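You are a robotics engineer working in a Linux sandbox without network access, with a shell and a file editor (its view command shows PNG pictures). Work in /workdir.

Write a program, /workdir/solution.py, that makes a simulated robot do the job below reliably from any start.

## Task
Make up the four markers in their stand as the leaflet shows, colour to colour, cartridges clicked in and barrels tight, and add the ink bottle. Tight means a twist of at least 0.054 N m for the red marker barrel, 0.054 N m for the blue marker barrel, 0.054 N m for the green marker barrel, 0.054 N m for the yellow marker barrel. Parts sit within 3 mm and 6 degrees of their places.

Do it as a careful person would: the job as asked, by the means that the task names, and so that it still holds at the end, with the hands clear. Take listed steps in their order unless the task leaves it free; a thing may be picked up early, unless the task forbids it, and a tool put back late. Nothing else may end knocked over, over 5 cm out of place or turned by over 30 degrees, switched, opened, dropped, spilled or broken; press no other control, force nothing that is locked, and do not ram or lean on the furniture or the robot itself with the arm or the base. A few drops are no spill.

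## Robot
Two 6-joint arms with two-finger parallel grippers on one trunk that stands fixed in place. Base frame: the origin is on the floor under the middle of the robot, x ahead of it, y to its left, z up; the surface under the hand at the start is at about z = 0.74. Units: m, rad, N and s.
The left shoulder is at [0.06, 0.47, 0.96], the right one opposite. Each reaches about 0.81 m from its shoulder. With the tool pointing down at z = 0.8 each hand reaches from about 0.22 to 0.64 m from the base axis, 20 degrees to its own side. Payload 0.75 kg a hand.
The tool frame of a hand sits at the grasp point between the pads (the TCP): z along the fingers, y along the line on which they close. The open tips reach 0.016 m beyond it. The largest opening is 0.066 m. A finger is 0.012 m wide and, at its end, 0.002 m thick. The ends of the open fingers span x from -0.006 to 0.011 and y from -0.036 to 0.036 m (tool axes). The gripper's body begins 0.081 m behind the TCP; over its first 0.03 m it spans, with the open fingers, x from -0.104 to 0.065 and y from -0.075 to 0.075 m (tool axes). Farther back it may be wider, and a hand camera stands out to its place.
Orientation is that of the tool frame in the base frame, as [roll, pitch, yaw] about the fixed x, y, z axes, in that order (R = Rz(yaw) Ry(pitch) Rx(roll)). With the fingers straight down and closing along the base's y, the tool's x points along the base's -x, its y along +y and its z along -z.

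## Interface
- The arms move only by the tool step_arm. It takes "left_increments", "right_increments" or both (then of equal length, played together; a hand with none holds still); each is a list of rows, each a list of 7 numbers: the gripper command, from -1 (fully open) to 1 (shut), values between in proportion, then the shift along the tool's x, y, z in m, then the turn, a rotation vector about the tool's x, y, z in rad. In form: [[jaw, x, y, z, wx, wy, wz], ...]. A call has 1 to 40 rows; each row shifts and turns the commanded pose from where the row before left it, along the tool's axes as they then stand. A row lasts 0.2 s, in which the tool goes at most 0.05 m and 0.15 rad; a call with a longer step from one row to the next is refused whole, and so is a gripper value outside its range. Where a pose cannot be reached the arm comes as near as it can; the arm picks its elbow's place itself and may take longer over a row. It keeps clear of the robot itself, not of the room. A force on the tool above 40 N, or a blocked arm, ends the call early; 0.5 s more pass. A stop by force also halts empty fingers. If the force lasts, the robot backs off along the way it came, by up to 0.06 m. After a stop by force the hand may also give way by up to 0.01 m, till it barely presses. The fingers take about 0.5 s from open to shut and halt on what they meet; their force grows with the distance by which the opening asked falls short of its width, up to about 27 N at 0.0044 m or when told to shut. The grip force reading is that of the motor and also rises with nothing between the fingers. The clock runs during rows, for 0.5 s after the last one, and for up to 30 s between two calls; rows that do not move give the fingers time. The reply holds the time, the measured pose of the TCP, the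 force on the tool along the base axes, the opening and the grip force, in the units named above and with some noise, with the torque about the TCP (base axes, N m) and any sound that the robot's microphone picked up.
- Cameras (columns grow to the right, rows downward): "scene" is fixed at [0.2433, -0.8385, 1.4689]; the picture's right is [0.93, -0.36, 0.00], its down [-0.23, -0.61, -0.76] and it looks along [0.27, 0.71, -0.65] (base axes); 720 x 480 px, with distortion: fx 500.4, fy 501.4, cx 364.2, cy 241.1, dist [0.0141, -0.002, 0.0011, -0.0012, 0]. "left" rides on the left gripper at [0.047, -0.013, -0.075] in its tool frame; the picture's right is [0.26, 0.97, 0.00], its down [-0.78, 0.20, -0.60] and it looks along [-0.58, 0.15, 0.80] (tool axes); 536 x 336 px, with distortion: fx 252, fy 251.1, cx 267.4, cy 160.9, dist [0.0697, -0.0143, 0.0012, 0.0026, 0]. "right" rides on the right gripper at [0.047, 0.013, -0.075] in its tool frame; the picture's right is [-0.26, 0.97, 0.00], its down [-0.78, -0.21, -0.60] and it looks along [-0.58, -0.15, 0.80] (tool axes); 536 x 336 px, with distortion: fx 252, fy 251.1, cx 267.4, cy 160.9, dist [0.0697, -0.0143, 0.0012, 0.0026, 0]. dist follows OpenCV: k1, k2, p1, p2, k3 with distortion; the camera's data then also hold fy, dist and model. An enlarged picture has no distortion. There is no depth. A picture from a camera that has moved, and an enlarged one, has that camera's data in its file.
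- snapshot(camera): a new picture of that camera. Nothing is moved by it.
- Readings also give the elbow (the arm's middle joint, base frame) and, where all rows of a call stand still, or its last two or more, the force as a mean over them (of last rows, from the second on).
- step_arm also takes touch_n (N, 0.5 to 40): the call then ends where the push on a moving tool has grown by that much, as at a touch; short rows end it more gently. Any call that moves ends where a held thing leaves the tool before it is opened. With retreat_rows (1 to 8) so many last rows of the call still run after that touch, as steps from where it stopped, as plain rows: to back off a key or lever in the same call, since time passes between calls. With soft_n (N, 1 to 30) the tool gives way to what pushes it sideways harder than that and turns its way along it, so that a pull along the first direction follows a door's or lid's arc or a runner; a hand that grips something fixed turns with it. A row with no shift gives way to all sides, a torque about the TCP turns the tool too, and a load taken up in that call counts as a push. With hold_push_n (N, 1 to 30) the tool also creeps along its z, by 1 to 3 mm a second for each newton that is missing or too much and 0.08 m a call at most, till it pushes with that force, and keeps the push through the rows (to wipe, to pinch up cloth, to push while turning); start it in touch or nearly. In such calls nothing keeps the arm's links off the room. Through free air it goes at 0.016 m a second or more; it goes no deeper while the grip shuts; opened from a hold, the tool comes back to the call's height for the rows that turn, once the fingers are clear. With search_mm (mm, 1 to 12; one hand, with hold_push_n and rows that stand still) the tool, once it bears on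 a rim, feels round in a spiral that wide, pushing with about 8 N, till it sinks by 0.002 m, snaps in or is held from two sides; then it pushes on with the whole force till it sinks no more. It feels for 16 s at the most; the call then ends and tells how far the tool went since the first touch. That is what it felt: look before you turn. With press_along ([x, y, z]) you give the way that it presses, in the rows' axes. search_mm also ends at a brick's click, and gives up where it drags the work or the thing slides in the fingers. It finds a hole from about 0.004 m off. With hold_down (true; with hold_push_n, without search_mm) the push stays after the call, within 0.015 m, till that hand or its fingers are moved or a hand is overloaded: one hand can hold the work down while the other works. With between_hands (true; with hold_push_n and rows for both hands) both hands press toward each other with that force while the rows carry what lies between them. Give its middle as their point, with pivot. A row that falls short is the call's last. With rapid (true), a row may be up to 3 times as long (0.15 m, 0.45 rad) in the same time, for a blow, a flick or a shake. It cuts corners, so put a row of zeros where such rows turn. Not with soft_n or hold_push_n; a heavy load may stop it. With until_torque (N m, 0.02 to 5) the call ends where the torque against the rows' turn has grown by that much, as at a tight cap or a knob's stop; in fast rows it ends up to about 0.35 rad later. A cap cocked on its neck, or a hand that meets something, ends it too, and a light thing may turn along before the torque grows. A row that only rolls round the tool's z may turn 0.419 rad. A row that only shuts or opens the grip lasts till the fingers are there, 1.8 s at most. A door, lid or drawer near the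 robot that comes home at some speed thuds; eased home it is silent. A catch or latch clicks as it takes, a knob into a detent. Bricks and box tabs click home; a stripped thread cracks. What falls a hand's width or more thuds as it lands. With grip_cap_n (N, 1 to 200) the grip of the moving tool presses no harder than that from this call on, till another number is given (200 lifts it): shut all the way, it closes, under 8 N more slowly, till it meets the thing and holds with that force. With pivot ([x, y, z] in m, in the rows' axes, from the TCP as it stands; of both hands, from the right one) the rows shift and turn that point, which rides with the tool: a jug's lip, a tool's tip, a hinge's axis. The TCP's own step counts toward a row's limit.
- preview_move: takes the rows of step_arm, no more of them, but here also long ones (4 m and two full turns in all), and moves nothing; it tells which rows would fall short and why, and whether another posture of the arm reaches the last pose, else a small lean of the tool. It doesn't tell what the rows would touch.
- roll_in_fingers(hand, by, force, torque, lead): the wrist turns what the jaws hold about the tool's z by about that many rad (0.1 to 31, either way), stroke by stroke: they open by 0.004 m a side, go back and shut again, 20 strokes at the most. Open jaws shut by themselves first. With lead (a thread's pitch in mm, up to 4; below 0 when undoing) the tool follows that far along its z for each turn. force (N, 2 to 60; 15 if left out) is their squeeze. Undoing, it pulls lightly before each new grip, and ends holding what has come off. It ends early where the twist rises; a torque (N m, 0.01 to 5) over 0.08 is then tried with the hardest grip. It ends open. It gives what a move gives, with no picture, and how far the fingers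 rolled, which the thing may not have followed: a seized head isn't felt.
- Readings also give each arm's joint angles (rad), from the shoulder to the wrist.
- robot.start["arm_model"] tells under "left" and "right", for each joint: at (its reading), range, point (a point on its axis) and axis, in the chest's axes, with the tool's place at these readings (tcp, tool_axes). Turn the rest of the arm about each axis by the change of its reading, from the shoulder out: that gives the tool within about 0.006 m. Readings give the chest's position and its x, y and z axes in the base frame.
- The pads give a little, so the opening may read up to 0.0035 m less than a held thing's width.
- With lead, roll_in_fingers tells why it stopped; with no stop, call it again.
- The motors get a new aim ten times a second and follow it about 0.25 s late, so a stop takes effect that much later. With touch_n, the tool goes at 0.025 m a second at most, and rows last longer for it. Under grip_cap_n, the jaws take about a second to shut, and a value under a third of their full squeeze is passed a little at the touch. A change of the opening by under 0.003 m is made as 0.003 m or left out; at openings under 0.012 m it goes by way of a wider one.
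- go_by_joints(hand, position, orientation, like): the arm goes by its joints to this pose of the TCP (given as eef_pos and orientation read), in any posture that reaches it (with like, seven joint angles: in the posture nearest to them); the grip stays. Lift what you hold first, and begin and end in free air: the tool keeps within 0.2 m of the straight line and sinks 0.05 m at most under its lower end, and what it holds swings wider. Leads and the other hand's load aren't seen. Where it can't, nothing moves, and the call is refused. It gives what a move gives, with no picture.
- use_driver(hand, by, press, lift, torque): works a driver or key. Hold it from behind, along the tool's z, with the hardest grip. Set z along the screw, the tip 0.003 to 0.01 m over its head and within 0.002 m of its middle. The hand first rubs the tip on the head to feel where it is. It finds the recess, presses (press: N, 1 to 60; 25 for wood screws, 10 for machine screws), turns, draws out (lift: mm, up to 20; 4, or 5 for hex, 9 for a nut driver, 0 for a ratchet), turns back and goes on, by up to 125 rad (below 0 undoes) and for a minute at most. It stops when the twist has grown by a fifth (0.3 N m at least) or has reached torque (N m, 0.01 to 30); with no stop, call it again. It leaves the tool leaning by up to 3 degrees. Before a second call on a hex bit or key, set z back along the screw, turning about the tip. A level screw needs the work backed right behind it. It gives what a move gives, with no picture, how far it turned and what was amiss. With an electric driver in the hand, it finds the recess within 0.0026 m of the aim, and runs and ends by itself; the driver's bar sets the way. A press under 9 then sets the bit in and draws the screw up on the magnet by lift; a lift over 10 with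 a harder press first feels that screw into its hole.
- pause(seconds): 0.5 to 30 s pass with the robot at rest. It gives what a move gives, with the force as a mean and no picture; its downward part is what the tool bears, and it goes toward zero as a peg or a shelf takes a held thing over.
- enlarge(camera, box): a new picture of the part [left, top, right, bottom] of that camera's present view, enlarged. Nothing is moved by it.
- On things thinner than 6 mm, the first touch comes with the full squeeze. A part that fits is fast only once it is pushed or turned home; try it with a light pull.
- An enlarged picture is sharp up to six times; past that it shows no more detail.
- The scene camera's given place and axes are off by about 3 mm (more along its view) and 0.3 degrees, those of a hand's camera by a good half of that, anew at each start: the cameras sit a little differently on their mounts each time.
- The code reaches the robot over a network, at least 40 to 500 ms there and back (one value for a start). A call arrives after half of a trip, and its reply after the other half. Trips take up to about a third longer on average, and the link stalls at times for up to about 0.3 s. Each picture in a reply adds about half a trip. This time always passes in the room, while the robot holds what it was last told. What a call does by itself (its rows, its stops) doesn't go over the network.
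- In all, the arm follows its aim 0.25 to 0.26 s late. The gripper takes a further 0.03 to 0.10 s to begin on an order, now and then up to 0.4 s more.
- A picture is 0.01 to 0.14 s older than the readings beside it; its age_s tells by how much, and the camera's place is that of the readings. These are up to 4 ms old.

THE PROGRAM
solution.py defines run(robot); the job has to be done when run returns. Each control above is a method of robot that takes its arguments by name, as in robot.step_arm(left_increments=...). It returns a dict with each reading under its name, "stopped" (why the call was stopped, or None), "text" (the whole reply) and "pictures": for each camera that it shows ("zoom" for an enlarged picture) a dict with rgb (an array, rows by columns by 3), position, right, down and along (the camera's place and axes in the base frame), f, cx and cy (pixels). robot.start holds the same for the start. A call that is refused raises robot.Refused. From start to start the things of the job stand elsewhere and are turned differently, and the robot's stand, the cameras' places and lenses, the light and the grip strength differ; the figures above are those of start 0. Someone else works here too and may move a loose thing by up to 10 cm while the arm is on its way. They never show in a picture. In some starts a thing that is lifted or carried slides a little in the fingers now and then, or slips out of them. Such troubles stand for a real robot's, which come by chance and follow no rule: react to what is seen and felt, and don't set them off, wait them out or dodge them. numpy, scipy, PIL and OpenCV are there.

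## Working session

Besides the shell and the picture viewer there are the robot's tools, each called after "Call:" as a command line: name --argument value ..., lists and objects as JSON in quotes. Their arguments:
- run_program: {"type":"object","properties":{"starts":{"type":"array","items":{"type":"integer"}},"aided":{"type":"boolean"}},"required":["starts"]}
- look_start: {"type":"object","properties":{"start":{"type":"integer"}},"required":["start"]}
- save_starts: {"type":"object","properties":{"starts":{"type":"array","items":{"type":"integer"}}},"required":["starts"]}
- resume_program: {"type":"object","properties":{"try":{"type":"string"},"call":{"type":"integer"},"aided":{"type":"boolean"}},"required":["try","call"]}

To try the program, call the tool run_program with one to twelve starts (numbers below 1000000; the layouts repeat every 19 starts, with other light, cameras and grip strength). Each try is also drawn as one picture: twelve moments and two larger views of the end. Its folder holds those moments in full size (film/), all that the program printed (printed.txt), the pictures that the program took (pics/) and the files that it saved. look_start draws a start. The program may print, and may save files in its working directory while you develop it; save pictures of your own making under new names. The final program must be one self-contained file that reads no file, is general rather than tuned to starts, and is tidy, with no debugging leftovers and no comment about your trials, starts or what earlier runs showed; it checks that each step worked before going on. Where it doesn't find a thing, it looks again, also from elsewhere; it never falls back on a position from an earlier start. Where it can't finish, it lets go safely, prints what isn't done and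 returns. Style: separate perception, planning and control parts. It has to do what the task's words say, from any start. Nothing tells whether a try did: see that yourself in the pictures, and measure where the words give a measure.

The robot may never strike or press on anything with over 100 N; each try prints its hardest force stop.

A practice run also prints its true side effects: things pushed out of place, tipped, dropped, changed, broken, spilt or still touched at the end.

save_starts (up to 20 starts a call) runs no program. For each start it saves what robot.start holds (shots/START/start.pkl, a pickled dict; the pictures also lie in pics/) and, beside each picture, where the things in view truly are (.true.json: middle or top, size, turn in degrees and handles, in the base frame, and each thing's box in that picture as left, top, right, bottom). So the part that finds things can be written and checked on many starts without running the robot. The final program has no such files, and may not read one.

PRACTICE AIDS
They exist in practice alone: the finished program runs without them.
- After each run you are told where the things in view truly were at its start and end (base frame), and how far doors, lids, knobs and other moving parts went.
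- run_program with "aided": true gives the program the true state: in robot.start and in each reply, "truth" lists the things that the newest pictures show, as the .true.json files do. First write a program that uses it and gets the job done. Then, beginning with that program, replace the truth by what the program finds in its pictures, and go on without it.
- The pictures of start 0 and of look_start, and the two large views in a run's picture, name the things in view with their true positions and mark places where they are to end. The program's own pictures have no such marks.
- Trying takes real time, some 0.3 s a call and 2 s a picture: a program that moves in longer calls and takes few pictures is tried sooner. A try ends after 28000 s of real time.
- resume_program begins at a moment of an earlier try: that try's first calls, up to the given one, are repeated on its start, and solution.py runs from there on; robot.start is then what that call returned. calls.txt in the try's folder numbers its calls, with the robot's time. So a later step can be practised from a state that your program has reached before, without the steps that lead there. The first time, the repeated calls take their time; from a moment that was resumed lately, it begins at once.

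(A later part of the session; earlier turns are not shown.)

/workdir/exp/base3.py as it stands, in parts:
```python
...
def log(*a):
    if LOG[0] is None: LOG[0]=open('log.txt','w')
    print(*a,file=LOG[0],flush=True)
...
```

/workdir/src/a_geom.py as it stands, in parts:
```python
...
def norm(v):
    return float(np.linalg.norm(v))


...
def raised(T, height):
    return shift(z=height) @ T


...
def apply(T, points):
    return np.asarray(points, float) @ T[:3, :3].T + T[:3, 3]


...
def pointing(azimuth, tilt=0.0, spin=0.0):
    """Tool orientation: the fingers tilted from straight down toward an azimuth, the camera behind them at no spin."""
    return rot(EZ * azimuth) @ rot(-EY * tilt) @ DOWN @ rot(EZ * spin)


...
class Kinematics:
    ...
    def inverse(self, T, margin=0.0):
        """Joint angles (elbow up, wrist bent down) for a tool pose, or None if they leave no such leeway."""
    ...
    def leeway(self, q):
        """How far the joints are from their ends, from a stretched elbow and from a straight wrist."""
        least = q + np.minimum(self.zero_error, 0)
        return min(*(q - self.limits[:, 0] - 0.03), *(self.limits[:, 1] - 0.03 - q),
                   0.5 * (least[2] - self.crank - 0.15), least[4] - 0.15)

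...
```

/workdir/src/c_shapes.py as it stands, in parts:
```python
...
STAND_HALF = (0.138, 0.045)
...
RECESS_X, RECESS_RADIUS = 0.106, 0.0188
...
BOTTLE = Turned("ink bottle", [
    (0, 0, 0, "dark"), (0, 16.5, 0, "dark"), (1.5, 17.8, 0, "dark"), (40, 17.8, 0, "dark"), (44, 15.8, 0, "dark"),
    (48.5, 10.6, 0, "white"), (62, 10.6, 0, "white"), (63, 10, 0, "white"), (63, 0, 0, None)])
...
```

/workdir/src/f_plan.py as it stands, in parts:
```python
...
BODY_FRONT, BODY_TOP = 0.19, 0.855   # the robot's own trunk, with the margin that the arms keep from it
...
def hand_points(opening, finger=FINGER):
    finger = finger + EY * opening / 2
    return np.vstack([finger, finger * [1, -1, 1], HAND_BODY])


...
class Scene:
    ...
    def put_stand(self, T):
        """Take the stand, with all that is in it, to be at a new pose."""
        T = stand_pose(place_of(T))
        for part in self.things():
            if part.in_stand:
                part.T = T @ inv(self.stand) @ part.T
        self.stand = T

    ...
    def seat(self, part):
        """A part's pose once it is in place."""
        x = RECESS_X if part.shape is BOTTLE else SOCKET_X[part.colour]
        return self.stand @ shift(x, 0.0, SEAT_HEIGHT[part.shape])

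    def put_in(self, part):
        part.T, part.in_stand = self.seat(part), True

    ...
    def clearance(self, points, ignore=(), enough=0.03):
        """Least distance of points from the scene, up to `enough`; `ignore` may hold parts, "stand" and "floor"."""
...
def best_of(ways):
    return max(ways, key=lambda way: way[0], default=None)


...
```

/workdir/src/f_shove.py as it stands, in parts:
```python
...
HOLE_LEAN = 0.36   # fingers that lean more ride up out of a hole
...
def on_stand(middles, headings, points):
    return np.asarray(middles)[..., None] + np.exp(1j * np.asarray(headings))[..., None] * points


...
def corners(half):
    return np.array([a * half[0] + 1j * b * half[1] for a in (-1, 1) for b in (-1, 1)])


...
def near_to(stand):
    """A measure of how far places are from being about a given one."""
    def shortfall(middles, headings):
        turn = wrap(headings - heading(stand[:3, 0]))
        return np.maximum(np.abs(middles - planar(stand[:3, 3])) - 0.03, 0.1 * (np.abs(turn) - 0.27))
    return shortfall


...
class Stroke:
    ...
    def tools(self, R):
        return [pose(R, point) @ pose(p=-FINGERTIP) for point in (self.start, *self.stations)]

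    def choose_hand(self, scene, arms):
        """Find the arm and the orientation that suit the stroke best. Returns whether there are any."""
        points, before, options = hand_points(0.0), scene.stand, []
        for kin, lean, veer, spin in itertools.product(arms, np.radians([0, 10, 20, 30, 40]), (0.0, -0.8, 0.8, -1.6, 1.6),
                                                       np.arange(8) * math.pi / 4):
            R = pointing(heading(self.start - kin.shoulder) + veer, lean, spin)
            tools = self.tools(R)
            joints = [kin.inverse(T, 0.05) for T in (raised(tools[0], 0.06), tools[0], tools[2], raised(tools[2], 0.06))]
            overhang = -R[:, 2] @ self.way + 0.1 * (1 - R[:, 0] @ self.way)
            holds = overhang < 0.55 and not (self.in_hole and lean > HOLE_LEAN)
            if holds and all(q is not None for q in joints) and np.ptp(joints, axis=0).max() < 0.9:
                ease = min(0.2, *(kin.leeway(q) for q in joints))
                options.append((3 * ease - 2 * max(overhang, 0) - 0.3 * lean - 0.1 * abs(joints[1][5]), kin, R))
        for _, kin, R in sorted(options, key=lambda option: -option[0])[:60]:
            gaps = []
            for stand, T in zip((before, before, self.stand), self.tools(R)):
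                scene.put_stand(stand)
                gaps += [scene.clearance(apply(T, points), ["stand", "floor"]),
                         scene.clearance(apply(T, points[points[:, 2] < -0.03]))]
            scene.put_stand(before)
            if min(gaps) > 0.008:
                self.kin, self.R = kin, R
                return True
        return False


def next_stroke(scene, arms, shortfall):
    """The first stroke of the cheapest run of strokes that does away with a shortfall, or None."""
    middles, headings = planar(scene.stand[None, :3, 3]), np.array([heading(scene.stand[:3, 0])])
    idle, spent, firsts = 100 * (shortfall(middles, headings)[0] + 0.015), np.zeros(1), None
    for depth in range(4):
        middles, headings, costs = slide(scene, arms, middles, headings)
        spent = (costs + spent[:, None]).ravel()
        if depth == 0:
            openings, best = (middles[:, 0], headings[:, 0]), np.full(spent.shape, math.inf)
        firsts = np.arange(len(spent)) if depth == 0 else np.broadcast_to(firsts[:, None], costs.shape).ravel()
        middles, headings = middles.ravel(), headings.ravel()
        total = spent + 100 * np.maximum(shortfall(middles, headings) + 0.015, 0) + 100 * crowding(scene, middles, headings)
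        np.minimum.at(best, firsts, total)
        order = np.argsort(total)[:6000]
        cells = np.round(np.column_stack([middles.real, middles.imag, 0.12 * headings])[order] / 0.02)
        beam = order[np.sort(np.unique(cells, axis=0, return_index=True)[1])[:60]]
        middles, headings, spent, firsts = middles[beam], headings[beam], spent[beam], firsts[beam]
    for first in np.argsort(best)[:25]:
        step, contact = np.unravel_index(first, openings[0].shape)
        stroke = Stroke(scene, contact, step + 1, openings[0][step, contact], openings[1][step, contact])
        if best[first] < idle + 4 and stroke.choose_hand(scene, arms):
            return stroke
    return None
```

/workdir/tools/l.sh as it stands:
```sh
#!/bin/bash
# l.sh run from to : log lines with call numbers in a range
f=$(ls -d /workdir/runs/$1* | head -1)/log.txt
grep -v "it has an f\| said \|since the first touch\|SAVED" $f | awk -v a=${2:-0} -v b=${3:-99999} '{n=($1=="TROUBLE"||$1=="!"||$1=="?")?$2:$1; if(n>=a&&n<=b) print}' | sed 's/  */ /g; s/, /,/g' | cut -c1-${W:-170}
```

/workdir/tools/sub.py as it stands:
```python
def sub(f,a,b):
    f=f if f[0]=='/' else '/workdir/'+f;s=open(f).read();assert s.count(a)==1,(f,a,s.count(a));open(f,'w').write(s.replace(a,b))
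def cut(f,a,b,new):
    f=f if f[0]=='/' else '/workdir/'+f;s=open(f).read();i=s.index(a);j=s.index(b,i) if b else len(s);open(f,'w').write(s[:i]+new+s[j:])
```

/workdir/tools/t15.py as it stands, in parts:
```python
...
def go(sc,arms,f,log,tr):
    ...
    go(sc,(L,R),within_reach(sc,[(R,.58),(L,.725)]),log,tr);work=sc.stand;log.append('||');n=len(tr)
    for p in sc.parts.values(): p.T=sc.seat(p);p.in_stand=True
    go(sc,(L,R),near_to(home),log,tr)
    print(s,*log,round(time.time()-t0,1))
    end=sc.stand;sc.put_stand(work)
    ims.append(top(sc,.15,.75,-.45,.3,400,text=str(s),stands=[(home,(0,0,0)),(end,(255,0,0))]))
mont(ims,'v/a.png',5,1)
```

View /workdir/v/a.png

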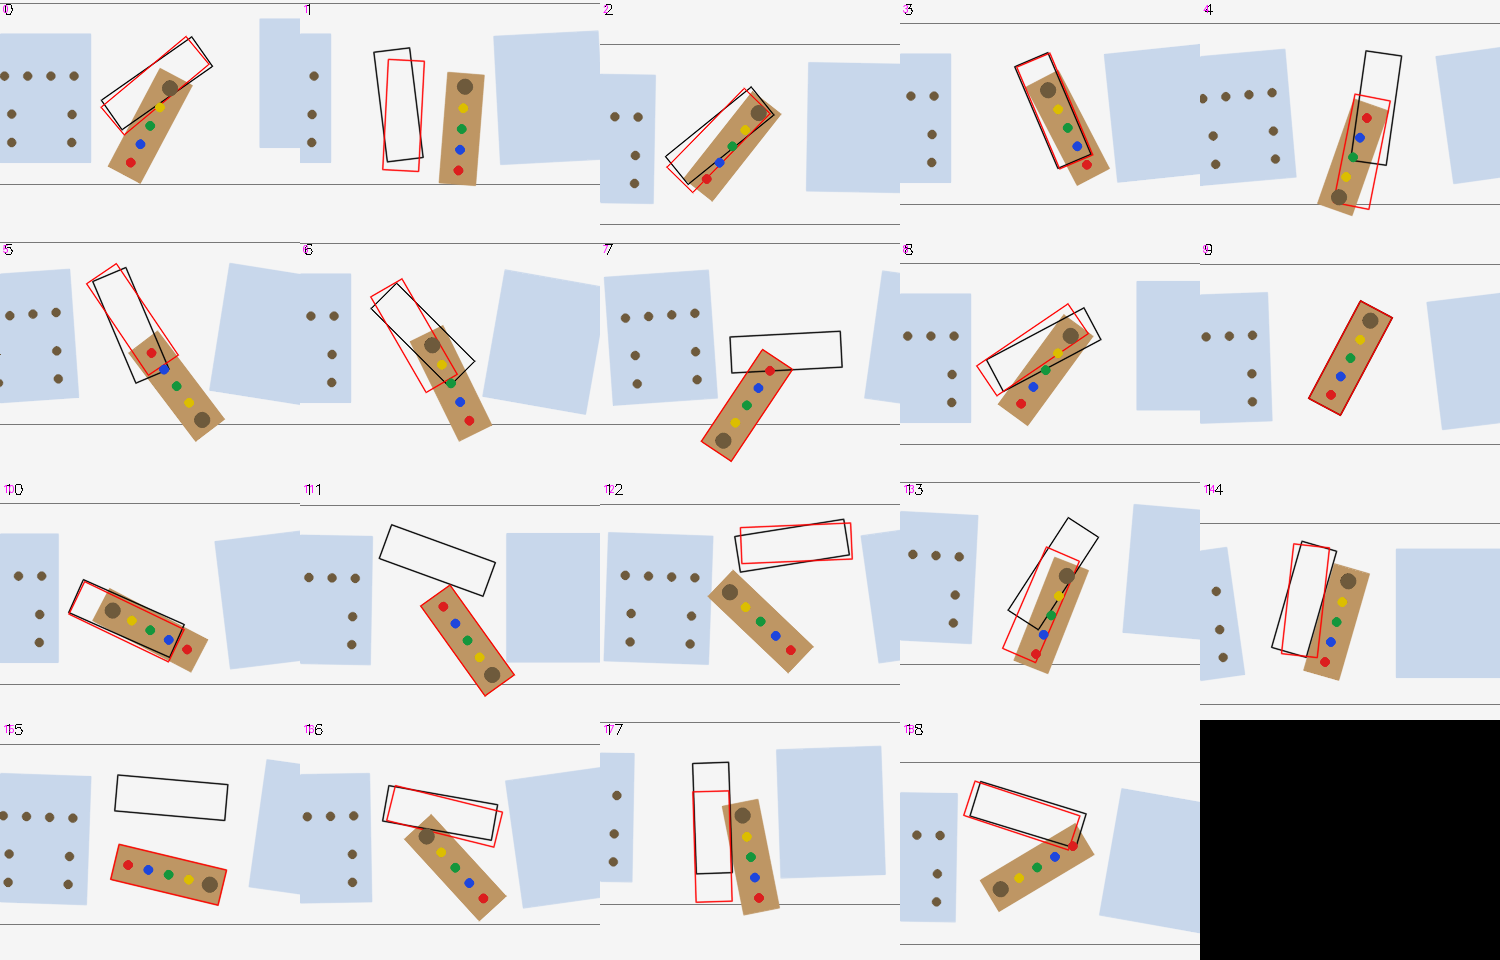

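```bash
cd /workdir && cat > /tmp/e1.py <<'E'
exec(open('/workdir/tools/sub.py').read())
cut('src/f_shove.py','    def choose_hand(self, scene, arms):','def next_stroke(','''    def has_room(self, scene, R):
        points, before, room = hand_points(0.0), scene.stand, True
        for stand, T in zip((before, before, self.stand), self.tools(R)):
            scene.put_stand(stand)
            room = (room and scene.clearance(apply(T, points), ["stand", "floor"], 0.009) > 0.008
                    and scene.clearance(apply(T, points[points[:, 2] < -0.03]), (), 0.009) > 0.008)
        scene.put_stand(before)
        return room

    def choose_hand(self, scene, arms):
        """Find the arm and the orientation that suit the stroke best. Returns whether there are any."""
        options = []
        for lean, azimuth, spin in itertools.product(np.radians([0, 10, 20, 30, 40, 50]), np.arange(12) * math.pi / 6,
                                                     np.arange(8) * math.pi / 4):
            R = pointing(azimuth, lean, spin)
            overhang = -R[:, 2] @ self.way + 0.1 * (1 - R[:, 0] @ self.way)
            if overhang > 0.55 or (self.in_hole and lean > HOLE_LEAN) or (azimuth and not lean) or not self.has_room(scene, R):
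                continue
            first, _, last = self.tools(R)
            for kin in arms:
                joints = [kin.inverse(T, 0.05) for T in (raised(first, 0.06), first, last, raised(last, 0.06))]
                if all(q is not None for q in joints) and np.ptp(joints, axis=0).max() < 0.9:
                    ease = min(0.2, *(kin.leeway(q) for q in joints))
                    options.append((3 * ease - 2 * max(overhang, 0) - 0.3 * lean - 0.1 * abs(joints[1][5]), kin, R))
        if options:
            _, self.kin, self.R = best_of(options)
        return bool(options)


''')
sub('src/f_shove.py','''        np.minimum.at(best, firsts, total)''','''        total += 40 * np.maximum(BODY_FRONT + 0.1 - on_stand(middles, headings, corners(STAND_HALF)).real.min(-1), 0)
        np.minimum.at(best, firsts, total)''')
sub('src/f_shove.py','- 0.03, 0.1 * (np.abs(turn) - 0.27))','- 0.035, 0.1 * (np.abs(turn) - 0.35))')
sub('tools/t15.py','''    for p in sc.parts.values(): p.T=sc.seat(p);p.in_stand=True
''','''    for p in sc.parts.values():
        if p.shape is not BOTTLE: p.T=sc.seat(p);p.in_stand=True
    if norm((apply(home,[RECESS_X,0,0])-R.shoulder)[:2])<.66: go(sc,(L,R),near_to(home),log,tr)
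    log.append('|b|');sc.put_in(sc.parts[BOTTLE,None])
''')
E
python3 /tmp/e1.py; (timeout 550 python3 tools/t15.py 0 1 2 3 4 5 6 7 8 9 > /tmp/o1 &  timeout 550 python3 tools/t15.py 10 11 12 13 14 15 16 17 18 >/tmp/o2; wait); cat /tmp/o1 /tmp/o2
```

```text
0 Rred138/20 || Lside125/30 |b| 2.8
1 Lside162/30 Rrec25/20 || |b| Rside150/40 5.8
2 Lred75/10 || Rrec38/20 |b| 2.1
3 Rred62/0 || |b| Rside37/40 2.7
4 Rrec150/10 || Rside125/10 |b| 4.6
5 Rrec112/0 Rrec88/0 || Rrec175/20 Rrec62/20 |b| 4.5
6 Rred175/10 Rrec162/20 Rrec38/20 || |b| Rside162/30 Lside112/20 7.4
7 Rside125/0 Rrec100/20 Rside75/10 || Rside138/30 STUCK 5 |b| Rside50/30 51.1
8 Lred88/10 || Rside75/20 |b| 2.8
9 || |b| 0.0
10 Lrec100/10 || |b| Rside12/40 Lside100/30 14.2
11 Rrec125/10 Rrec138/10 || STUCK 198 |b| Lside63/30 Rside62/30 Rside138/40 Rside100/30 36.6
12 Rred125/10 Rred162/10 || Rside112/40 Rside38/20 Rside125/30 |b| 9.6
13 Rred100/10 || Lside63/40 |b| 2.5
14 Lside162/20 Rrec25/20 || |b| Rside150/30 5.7
15 Rside175/30 || Rside163/20 |b| 2.8
16 Rside137/30 || |b| Rside125/20 3.4
17 Lred100/10 Lside87/30 || |b| Rside75/30 Rside88/50 7.0
18 Lrec100/20 Rside88/10 || |b| Rside150/20 5.1
```

```bash
cd /workdir && tools/l.sh 038 900 995 | cut -c1-120; grep -n "twist" runs/03[0-7]*/log.txt | awk -F: '{f=$1; sub(/.*runs\//,"",f); sub(/\/.*/,"",f); if(f!=g){printf "\n%s:", f; g=f}; n=split($0,a," "); printf " %s", a[n]}' | cut -c1-900
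```

```text
 906 stock blue marker barrel 0.57 [ 0.552 -0.575 0.75 ] lying [ 4. -1. -0.]
 909 inspect v208 ([5.2,11.1,-0.9,8.6,-4.1,0.0],0.83,144) ([0.439,-0.437,0.789],-83.0,0)
909 pick red marker barrel R merit 2.64 tilt 0 open 35 1856.3
 916 take r [0.5,0.0,-0.3] lag [3,21,-12,1,5,2] w 0.0348
 917 shut r [1.2,0.2,-0.0] lag [4,19,-8,-1,1,3] w 0.018
 918 lifted r [-0.3,0.9,0.4] lag [3,-17,-7,0,2,4] w 0.018
 919 held v209 ([0.7,-2.0,0.4,-0.3,0.4,0.0],0.87,108) ([0.44,-0.436,0.835],-82.0,0)
 920 astray r lag [6,40,-48,-1,23,11] w 0.018
 923 stand v210 ([-0.7,1.0,-0.4,0.1,0.0,0.2],0.97,174) 
 925 held v211 ([0.3,0.1,0.6,-0.1,-0.2,-0.0],0.53,66) ([0.34,-0.01,0.907],-85.0,0)
 927 stand v212 ([-0.6,0.8,0.9,0.0,0.1,0.3],0.98,131) 
 928 align r [-0.5,-0.5,1.3] lag [-3,-19,-8,4,9,-1] w 0.018
 934 felt r [1.0,-0.9,2.5] lag [0,23,8,0,0,0] w 0.0178
 940 stand v213 ([0.0,0.1,2.1,-0.0,0.0,-0.2],0.92,113) 
 941 seat v214 ([0.3,0.4,3.9,0.8,-0.1,-0.0],0.6,105) ([1.1,0.5,5.0],13.0,0)
 945 stand v215 ([0.5,-0.6,0.3,0.0,-0.0,-0.2],1.0,137) 
 954 above r [0.2,-0.6,-3.8] lag [1,19,-6,-4,6,12] w 0.0307
 958 rolled r [1.1,-1.2,-5.5] lag [0,24,8,3,2,6] w 0.0178
 967 rolled r [1.2,-1.8,-2.9] lag [0,25,5,1,0,-3] w 0.018
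 976 rolled r [1.0,-1.8,-2.4] lag [2,24,7,3,-1,-7] w 0.0178
 ! 982 stopped in row 30 (right hand) the torque grew by the amount asked; the commanded pose is now the measured one
 982 rolled r [0.9,0.3,-2.4] lag [0,23,8,0,0,0] w 0.0175
 983 twist 0.119 
 984 twist 0.141 
 985 twist 0.127 
 986 twist 0.178 
 988 screwed 19.099238357125582 True
 992 stand v216 ([-0.3,-0.1,0.5,0.1,0.3,0.1],0.99,310) 
 993 seat v217 ([-0.1,-0.2,1.5,0.1,0.0,0.0],0.77,134) ([0.2,0.0,-0.0],14.0,0)
993 done red marker barrel ([0.2,0.0,-0.0],14.0,0) 2027.8 cpu 124
```

```bash
cd /workdir && sed -n 76,194p src/c_shapes.py
```

```text
        found = Outline()
        materials = [colour if material == "own" else material for material in self.materials]
        for k in range(len(self.normals)):
            self.add_flanks(found, eye, k, materials[k])
            if k and self.r[k] > 0.002:
                self.add_rim(found, eye, k, materials[k - 1], materials[k])
        if self.bore and eye[2] > self.length + 0.5 * norm(eye[:2]):
            out = ring(20)
            found.add(out * self.bore + EZ * (self.length - 0.0005), np.cross(EZ, out), -out, "shade", 0.5, "bore")
        columns = found.arrays()
        points = columns[0]
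        sight = points[:, None] + unit(eye - points)[:, None] * np.linspace(0.001, 0.03, 16)[:, None]
        keep = ~self.contains(sight).any(1) & (points[:, 2] >= span[0]) & (points[:, 2] <= span[1])
        outline = Outline() if outline is None else outline
        outline.parts.append([column[keep] for column in columns])
        return outline

    def add_flanks(self, outline, eye, k, material):
        (z0, z1), (r0, r1), (across, up) = self.z[k:k + 2], self.r[k:k + 2], self.normals[k]
        if z1 - z0 < 0.003 or material is None:
            return
        if self.sides[k]:
            facing = across * (ring(6, math.pi / 6) @ eye - r0) + up * (eye[2] - z0) > 0
            outs = ring(6)[facing != np.roll(facing, 1)] / math.cos(math.pi / 6)
            for out in ring(6)[facing & np.roll(facing, 1)] / math.cos(math.pi / 6):
                outline.add_line(out * r0 + EZ * z0, out * r1 + EZ * z1, np.cross(EZ, out), "crease", 0.003, 0.7, "crease")
        else:
            cosine = (r0 - up / across * (eye[2] - z0)) / (norm(eye[:2]) + 1e-9)
            outs = [flat(heading(eye) + sign * math.acos(cosine)) for sign in (-1, 1) if abs(cosine) < 0.95]
        for out in outs:
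            outline.add_line(out * r0 + EZ * z0, out * r1 + EZ * z1, -out, material, 0.002, tag=f"flank{k}")

    def add_rim(self, outline, eye, k, below, above):
        out = ring(36, math.pi / 36)
        face = ring(6, math.pi / 6).repeat(6, axis=0) if self.sides[k] else out
        points = out * (self.r[k] / np.sum(out * face, 1))[:, None] + EZ * self.z[k]
        seen = [np.sum((face * across + EZ * up) * (eye - points), 1) > 0 for across, up in self.normals[k - 1:k + 1]]
        for side, material, other, sign in ((0, below, above, -1), (1, above, below, 1)):
            if material is not None:
                boundary = other == "white" and material != "white"
                pick = seen[side] & (~seen[1 - side] | boundary)
                across, up = self.normals[k - 1 + side]
                outline.add(points[pick], np.cross(EZ, face[pick]), sign * (EZ * across - face[pick] * up), material,
                            min(1.0, self.r[k] / 0.004), f"rim{k}")


NIB = Turned("nib unit", [
    (0, 0, 0, "own"), (0, 0.75, 0, "own"), (6.5, 2.5, 0, "own"), (8, 2.5, 0, "white"), (8, 2.9, 0, "white"),
    (14.5, 5.0, 0, "white"), (18, 5.0, 0, "own"), (18, 6.9, 6, "own"), (19.4, 8.2, 6, "own"), (42, 8.2, 6, "own"),
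    (42, 7.0, 0, "white"), (50.5, 7.0, 0, "white"), (50.9, 6.6, 0, "white"), (50.9, 0, 0, None)], bore=0.005)
NIB_POINT = 0.018   # how far the point stands out from the six-sided body
CARTRIDGE = Turned("ink cartridge", [
    (0, 0, 0, "white"), (0, 4.0, 0, "white"), (0.8, 4.7, 0, "white"), (12, 4.7, 0, "own"), (61, 4.7, 0, "own"),
    (62, 3.8, 0, "own"), (62, 0, 0, None)])
BARREL = Turned("marker barrel", [
    (0, 0, 0, "own"), (0, 9.4, 0, "own"), (61.8, 9.5, 0, "white"), (68.2, 9.5, 0, "own"), (80.7, 9.5, 0, "own"),
    (82, 8.2, 0, "own"), (82, 0, 0, None)])
BOTTLE = Turned("ink bottle", [
    (0, 0, 0, "dark"), (0, 16.5, 0, "dark"), (1.5, 17.8, 0, "dark"), (40, 17.8, 0, "dark"), (44, 15.8, 0, "dark"),
    (48.5, 10.6, 0, "white"), (62, 10.6, 0, "white"), (63, 10, 0, "white"), (63, 0, 0, None)])
COLLAR = Turned("collar", [
    (0, 0, 0, "pale wood"), (0, 10, 0, "pale wood"), (19, 10, 0, "pale wood"), (19, 0, 0, None)], bore=0.0056)

BOARD_HALF, BOARD_HEIGHT = (0.16, 0.13), 0.008


def board_outline(eye):
    """The blue top of a parts board, origin in its middle."""
    outline = Outline()
    for axis, other, half, length in ((EX, EY, *BOARD_HALF), (EY, EX, *BOARD_HALF[::-1])):
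        for out in (axis, -axis):
            outline.add_line(out * half - other * length, out * half + other * length, -out, "mat", 0.008, tag=f"{out[:2]}")
    return outline


FULL_OPENING = 0.066
TIP_Z, TIP_X = 0.0174, (-0.0017, 0.0080)
PAD = np.array([0.003, 0.0, 0.013])   # the point of the tool at which things are pinched
FINGER_SPREAD = {"camera side": 0.205, "far side": 0.36, "back": 0.42, "pad": 0.10}


def finger_outline(eye, opening):
    """The straight edges at the ends of the two fingers, in the tool frame."""
    outline = Outline()
    for side in (-1, 1):
        near = np.array([TIP_X[1], side * opening / 2, TIP_Z + 0.0002])
        far = np.array([TIP_X[0], side * opening / 2, TIP_Z - 0.0002])
        if side * eye[1] < opening / 2 - 0.004:
            outline.add_line(near + 0.15 * (far - near), near + 0.85 * (far - near), side * EY, "shade", 0.0008)
            run = unit([-FINGER_SPREAD["far side"], side * FINGER_SPREAD["pad"], -1])
            outline.add_line(far + run * 0.003, far + run * 0.04, side * EY, "shade", 0.002)
        run = unit([FINGER_SPREAD["camera side"], side * FINGER_SPREAD["back"], -1])
        start = near + side * EY * 0.0019
        outline.add_line(start + run * 0.002, start + run * 0.022, -EX, "shade", 0.001)
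    return outline


def finger_corners(opening, side, length=0.05):
    """Corners of the wedge that one finger's last part fills."""
    corners = []
    for h in (0.0, length):
        for x in (TIP_X[0] - FINGER_SPREAD["far side"] * h, TIP_X[1] + FINGER_SPREAD["camera side"] * h):
            for y in (FINGER_SPREAD["pad"] * h, 0.002 + FINGER_SPREAD["back"] * h):
                corners.append([x, side * (opening / 2 + y), TIP_Z - h])
    return np.array(corners)


def finger_mask(view, tool, opening):
    """Pixels that the fingers of the hand at `tool` cover in a picture, with a small rim."""
    mask = np.zeros(view.rgb.shape[:2], np.uint8)
    for side in (-1, 1):
        knuckle = [[x, side * (opening / 2 + y), z] for x, z in ((0.031, -0.050), (0.024, -0.037), (0.0, -0.037),
                   (-0.025, -0.07), (0.01, -0.07)) for y in (0.006, 0.033)]
        for corners in (finger_corners(opening, side, 0.07), np.array(knuckle)):
            pixels = np.clip(view.pixels(apply(tool, corners)), -4000, 4000)
            cv2.fillConvexPoly(mask, cv2.convexHull(np.round(pixels).astype(np.int32)), 1)
    rim = 2 * int(2 + view.focal[0] / 250) + 1
    return cv2.dilate(mask, np.ones((rim, rim), np.uint8)).astype(np.float32)
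```

```bash
cd /workdir && ls runs | tail -22 | tr '\n' ' '; echo; grep -il "torque\|twist\| tq" runs/0[23]*/printed.txt runs/0[23]*/log.txt 2>/dev/null | tr '\n' ' '; for r in 031 032 033 034; do echo "== $r"; head -c 1500 runs/${r}*/printed.txt; done
```

```text
021_start10 022_start10 023_start10 024_start10 025_start10 026_start10 027_start10 028_start10 029_start10 030_start10 031_start10 032_start10 033_start10 034_start10 035_start10 036_start0 036_start11 036_start12 036_start17 037_start17 038_start9 039_start9 
runs/032_start10/printed.txt runs/033_start10/printed.txt runs/038_start9/log.txt == 031
red 2.4327296919752737 25.460796529005826
  inspect 279 v1 ([-1.7, -2.0, 1.4, -2.2, 1.3, 0.0], 1.0, 73) ([0.511, 0.255, 0.779], -90.0, 0)
  take 285 [-1.8  1.  -5.2] lag [  1. -30.  -0.   3.   2.   3.] F [0.4, 0.6, -7.1] w 0.0246
  lifted 287 [-2.6  1.2 -5.2] lag [  1. -28.  -3.  -1.   1.   3.] F [0.4, -0.2, -6.8] w 0.0081
  held 288 v2 ([-1.1, 0.3, 0.2, 0.2, -0.1, 0.0], 0.93, 87) ([0.507, 0.256, 0.81], -91.0, 1)
SAVED cartred call 288 579.5
  align 297 [ 0.3 -0.2 -0.3] lag [-3. 13. -2.  5. -1. -4.] F [-9.3, 18.2, -1.6] w 0.0081
  felt 298 [ 2.8 -4.4 -1.4] lag [ 0. 25.  8.  0.  0.  0.] F [1.4, -2.5, 12.1] w 0.0081
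  said 298 the left tool went since the first touch: [0.0007, -0.002, -0.0017] 
-0.0013166463712636078
([-2.2, -2.4, 13.0], 26.0, 4)
12 
  pressed 300 [0. 0. 0.] lag [ 0. 25.  8.  0.  0.  0.] F [5.1, -7.3, 14.8] w 0.0084
([-2.7, -3.7, 13.0], 25.0, 7) ([0.403, -0.017, 0.76], 66.0, 0)
18 
  pressed 302 [0. 0. 0.] lag [ 0. 25.  8.  0.  0.  0.] F [0.3, 1.9, 18.6] w 0.0081
([-3.2, -5.0, 13.0], 24.0, 9) ([0.403, -0.017, 0.76], 66.0, 0)
24 
  pressed 304 [0. 0. 0.] lag [ 0. 25.  8.  0.  0.  0.] F [1.4, 1.6, 28.0] w 0.0084
([-3.2, -5.0, 13.0], 24.0, 9) ([0.403, -0.017, 0.76], 66.0, 0)
END ([0.1, -0.3, 13.0], 29.0, 0)
blue 2.58 19.5653120224774
  inspect 313 v5 ([-3.3, -1.8, 0.3, -1.4, 0.7, 0.0], 0.97, 70) ([0.51, 0.37, 0.779], -91.0, 0)
  take 320 [-0.8 -0.1 -3.6] lag [  3. -28.   7.   8.   4.  -5.] F [6.5, -0.9, -7.0] w 0.0252
  lifted 322 [-0.1  0.6 -2.2] lag [  2. -25.  == 032
  grip 358 [ 0.6 -0.1 -1. ] lag [ 1. 15.  8. -1. -7.  1.] F [3.0, 3.2, 6.4] w 0.0081
  push 6 359 [ 0.  -0.  -0.3] lag [-0. 30. 14. -4.  1. -1.] F [2.5, 3.8, 15.4] w 0.0081
 None
  push 12 360 [-0.1 -0.2 -0.5] lag [-1. 41. 20. -5. -0. -2.] F [0.5, 1.6, 18.8] w 0.0081
 None
   ! heard snap
  push 18 361 [-0.4 -0.6 -1.5] lag [-2. 52. 24. -5.  4.  0.] F [2.3, 3.4, 23.7] w 0.0081
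heard: snap None
  push 24 362 [-1.5 -1.7 -4.4] lag [-1. 61. 25. -8.  8.  1.] F [4.8, 8.1, 26.3] w 0.0084
 None
  push 30 363 [-2.9 -2.8 -8.4] lag [-1. 71. 29. -9. 15. -1.] F [8.5, 11.0, 28.4] w 0.0087
 None
([-3.4, 0.3, 12.0], -7.0, 3) ([0.1, -0.3, -29.4], 1.0, 3)
  relaxed 365 [-2.2 -2.2 -8.2] lag [-0.  1. -0.  1.  5. -2.] F [4.8, 6.6, 0.3] w 0.0084
pulled ([1.0, 0.1, 27.0], -7.0, 0) ([1.5, -0.8, -15.4], 1.0, 0)
([0.1, -0.3, 12.0], -8.0, 0)
  grip 382 [ 1.4  0.7 -4.8] lag [ 1.  8.  5.  1. -0. -5.] F [3.2, 3.4, 4.7] w 0.0081
pulled ([1.8, -0.4, 18.0], -8.0, 1) ([0.5, 0.1, -29.4], 0.0, 2)
  push 6 386 [ 0.1  0.1 -0.4] lag [ 0. 33. 12. -2. -0.  1.] F [-3.5, -3.9, 13.2] w 0.0081
 None
  push 12 387 [-0.  -0.2 -0.7] lag [-0. 44. 22. -6. -2. -1.] F [4.4, 5.3, 20.4] w 0.0081
 None
   ! heard snap
  push 18 388 [-0.6 -1.  -1.9] lag [-1. 59. 19. -4.  8. -4.] F [0.8, 0.8, 24.7] w 0.0081
heard: snap None
  push 24 389 [-0.9 -2.4 -5.1] lag [ 0. 67. 27. -6.  8. -0.] F [1.7, 2.9, 25.6] w 0.0084
 None
  push 30 390 [ -2.3  -3.9 -10. ] lag [-2. 79. 27. -6. 16. -3.] F [7.6, 11.4, 29.1] w 0.0084
 None
([-2.6, -0.2, 12.0== 033
red 2.64 0.16170760281600804
  inspect 403 v1 ([1.5, 0.2, 1.8, -0.3, 0.2, 0.0], 0.68, 119) ([0.442, -0.407, 0.789], -83.0, 0)
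  take 411 [-0.9  0.1 -0.5] lag [ 3.  9. -4.  1.  3. -2.] F [-9.9, -1.6, 1.0] w 0.0351
  lifted 413 [-0.6  0.7 -0.7] lag [  2. -21.  -6.  -5.  -0.   1.] F [-0.7, -0.8, -6.2] w 0.018
  held 414 v2 ([-1.3, 0.7, 0.3, -0.5, 0.4, 0.0], 0.71, 89) ([0.441, -0.406, 0.834], -83.0, 1)
  align 424 [-1.5 -0.5  0.6] lag [  2. -18.   3.  -2.   4.   5.] F [4.2, 6.0, -1.9] w 0.018
  down 430 [-0.6 -0.7  9. ] lag [ 1. 15. -3. -2.  3.  1.] F [-6.4, -7.7, -0.4] w 0.018
([-0.8, -0.7, 23.0], -23.0, 1)
SAVED over call 431 823.1
the right tool went since the first touch: [0.0008, -0.0006, -0.0021]
  felt 432 [1.7 0.4 0.5] lag [ 0. 20.  8.  0.  0.  0.] F [6.5, 8.1, 8.8] w 0.0177
([0.5, -1.2, 17.0], -16.0, 1)
SAVED felt call 433 841.4
fingers rolled: 1.676 | strokes: 4 | stopped: the arm has no room for the strokes
  rolled 434 [-2.   2.5  7.9] lag [   -4.    24.    27.    -8.   -37. -1237.] F [4.8, 6.3, 3.0] w 0.0183
([1.9, -1.7, 16.0], 10.0, 1) ([0.1, -0.3, -29.4], -4.0, 1) ([0.363, -0.111, 0.837], -104.0, 1)
fingers rolled: 0.052 | strokes: 3 | stopped: the arm has no room for the strokes
  rolled 436 [-0.   3.2  7.9] lag [    5.    25.    26.   -26.   -29. -1732.] F [0.1, 1.1, 0.1] w 0.018
([0.0, -2.5, 17.0], 10.0, 1) ([0.1, -0.3, -29.4], -3.0, 1) ([0.363, -0.113, 0.838], -104.0, 1)
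fingers rolled: 0.017 | strokes: 3 | stopped: the twist at the wrist rose to the torque ask== 034
[ 0.8824  0.5032  1.4733 -0.0196  1.1404  1.3282] [[-3.0543 -1.8151  0.0349 -3.0543 -1.8326 -3.0543]
 [ 3.0543  1.2217  3.1067  3.0543  2.1991  3.0543]]
([0.1, -0.3, 17.0], -17.0, 0)
[ 0.8927  0.4843  1.5077 -0.0222  1.1104  0.0397] 1.0
   ! every row is in reach 
-2.8 every row is in reach
   ! every row is in reach 
2.8 every row is in reach
  at 443 [-0.1 -0.  -1.1] lag [ 2. 15. 11. -1. -8.  3.] F [1.0, 1.4, 3.9] w 0.0297
SAVED at call 444 857.2
0 2 5.9 [0.05, -0.15, 0.01] ([0.1, -0.3, 16.0], -25.0, 0) -30.5 -79.0 
0 3 8.4 [0.17, -0.29, 0.08] ([-0.8, -0.7, 16.0], 12.0, 0) -30.5 -102.0 
0 5 2.6 [-0.1, 0.13, 0.03] ([-0.8, -0.7, 16.0], 26.0, 0) -30.5 -148.0 
0 8 0.0 [0.08, -0.05, 0.01] ([-0.3, 0.6, 16.0], 17.0, 1) -29.4 143.0 
0 11 -1.8 [-0.03, 0.13, 0.01] ([0.1, -0.3, 16.0], 9.0, 1) -29.4 75.0 
Traceback (most recent call last):
  File "solution.py", line 1378, in call
    reply = getattr(self.robot, control)(**arguments)
Refused: row 1 steps farther than a row can; nothing moved

The above exception was the direct cause of the following exception:

Traceback (most recent call last):
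```

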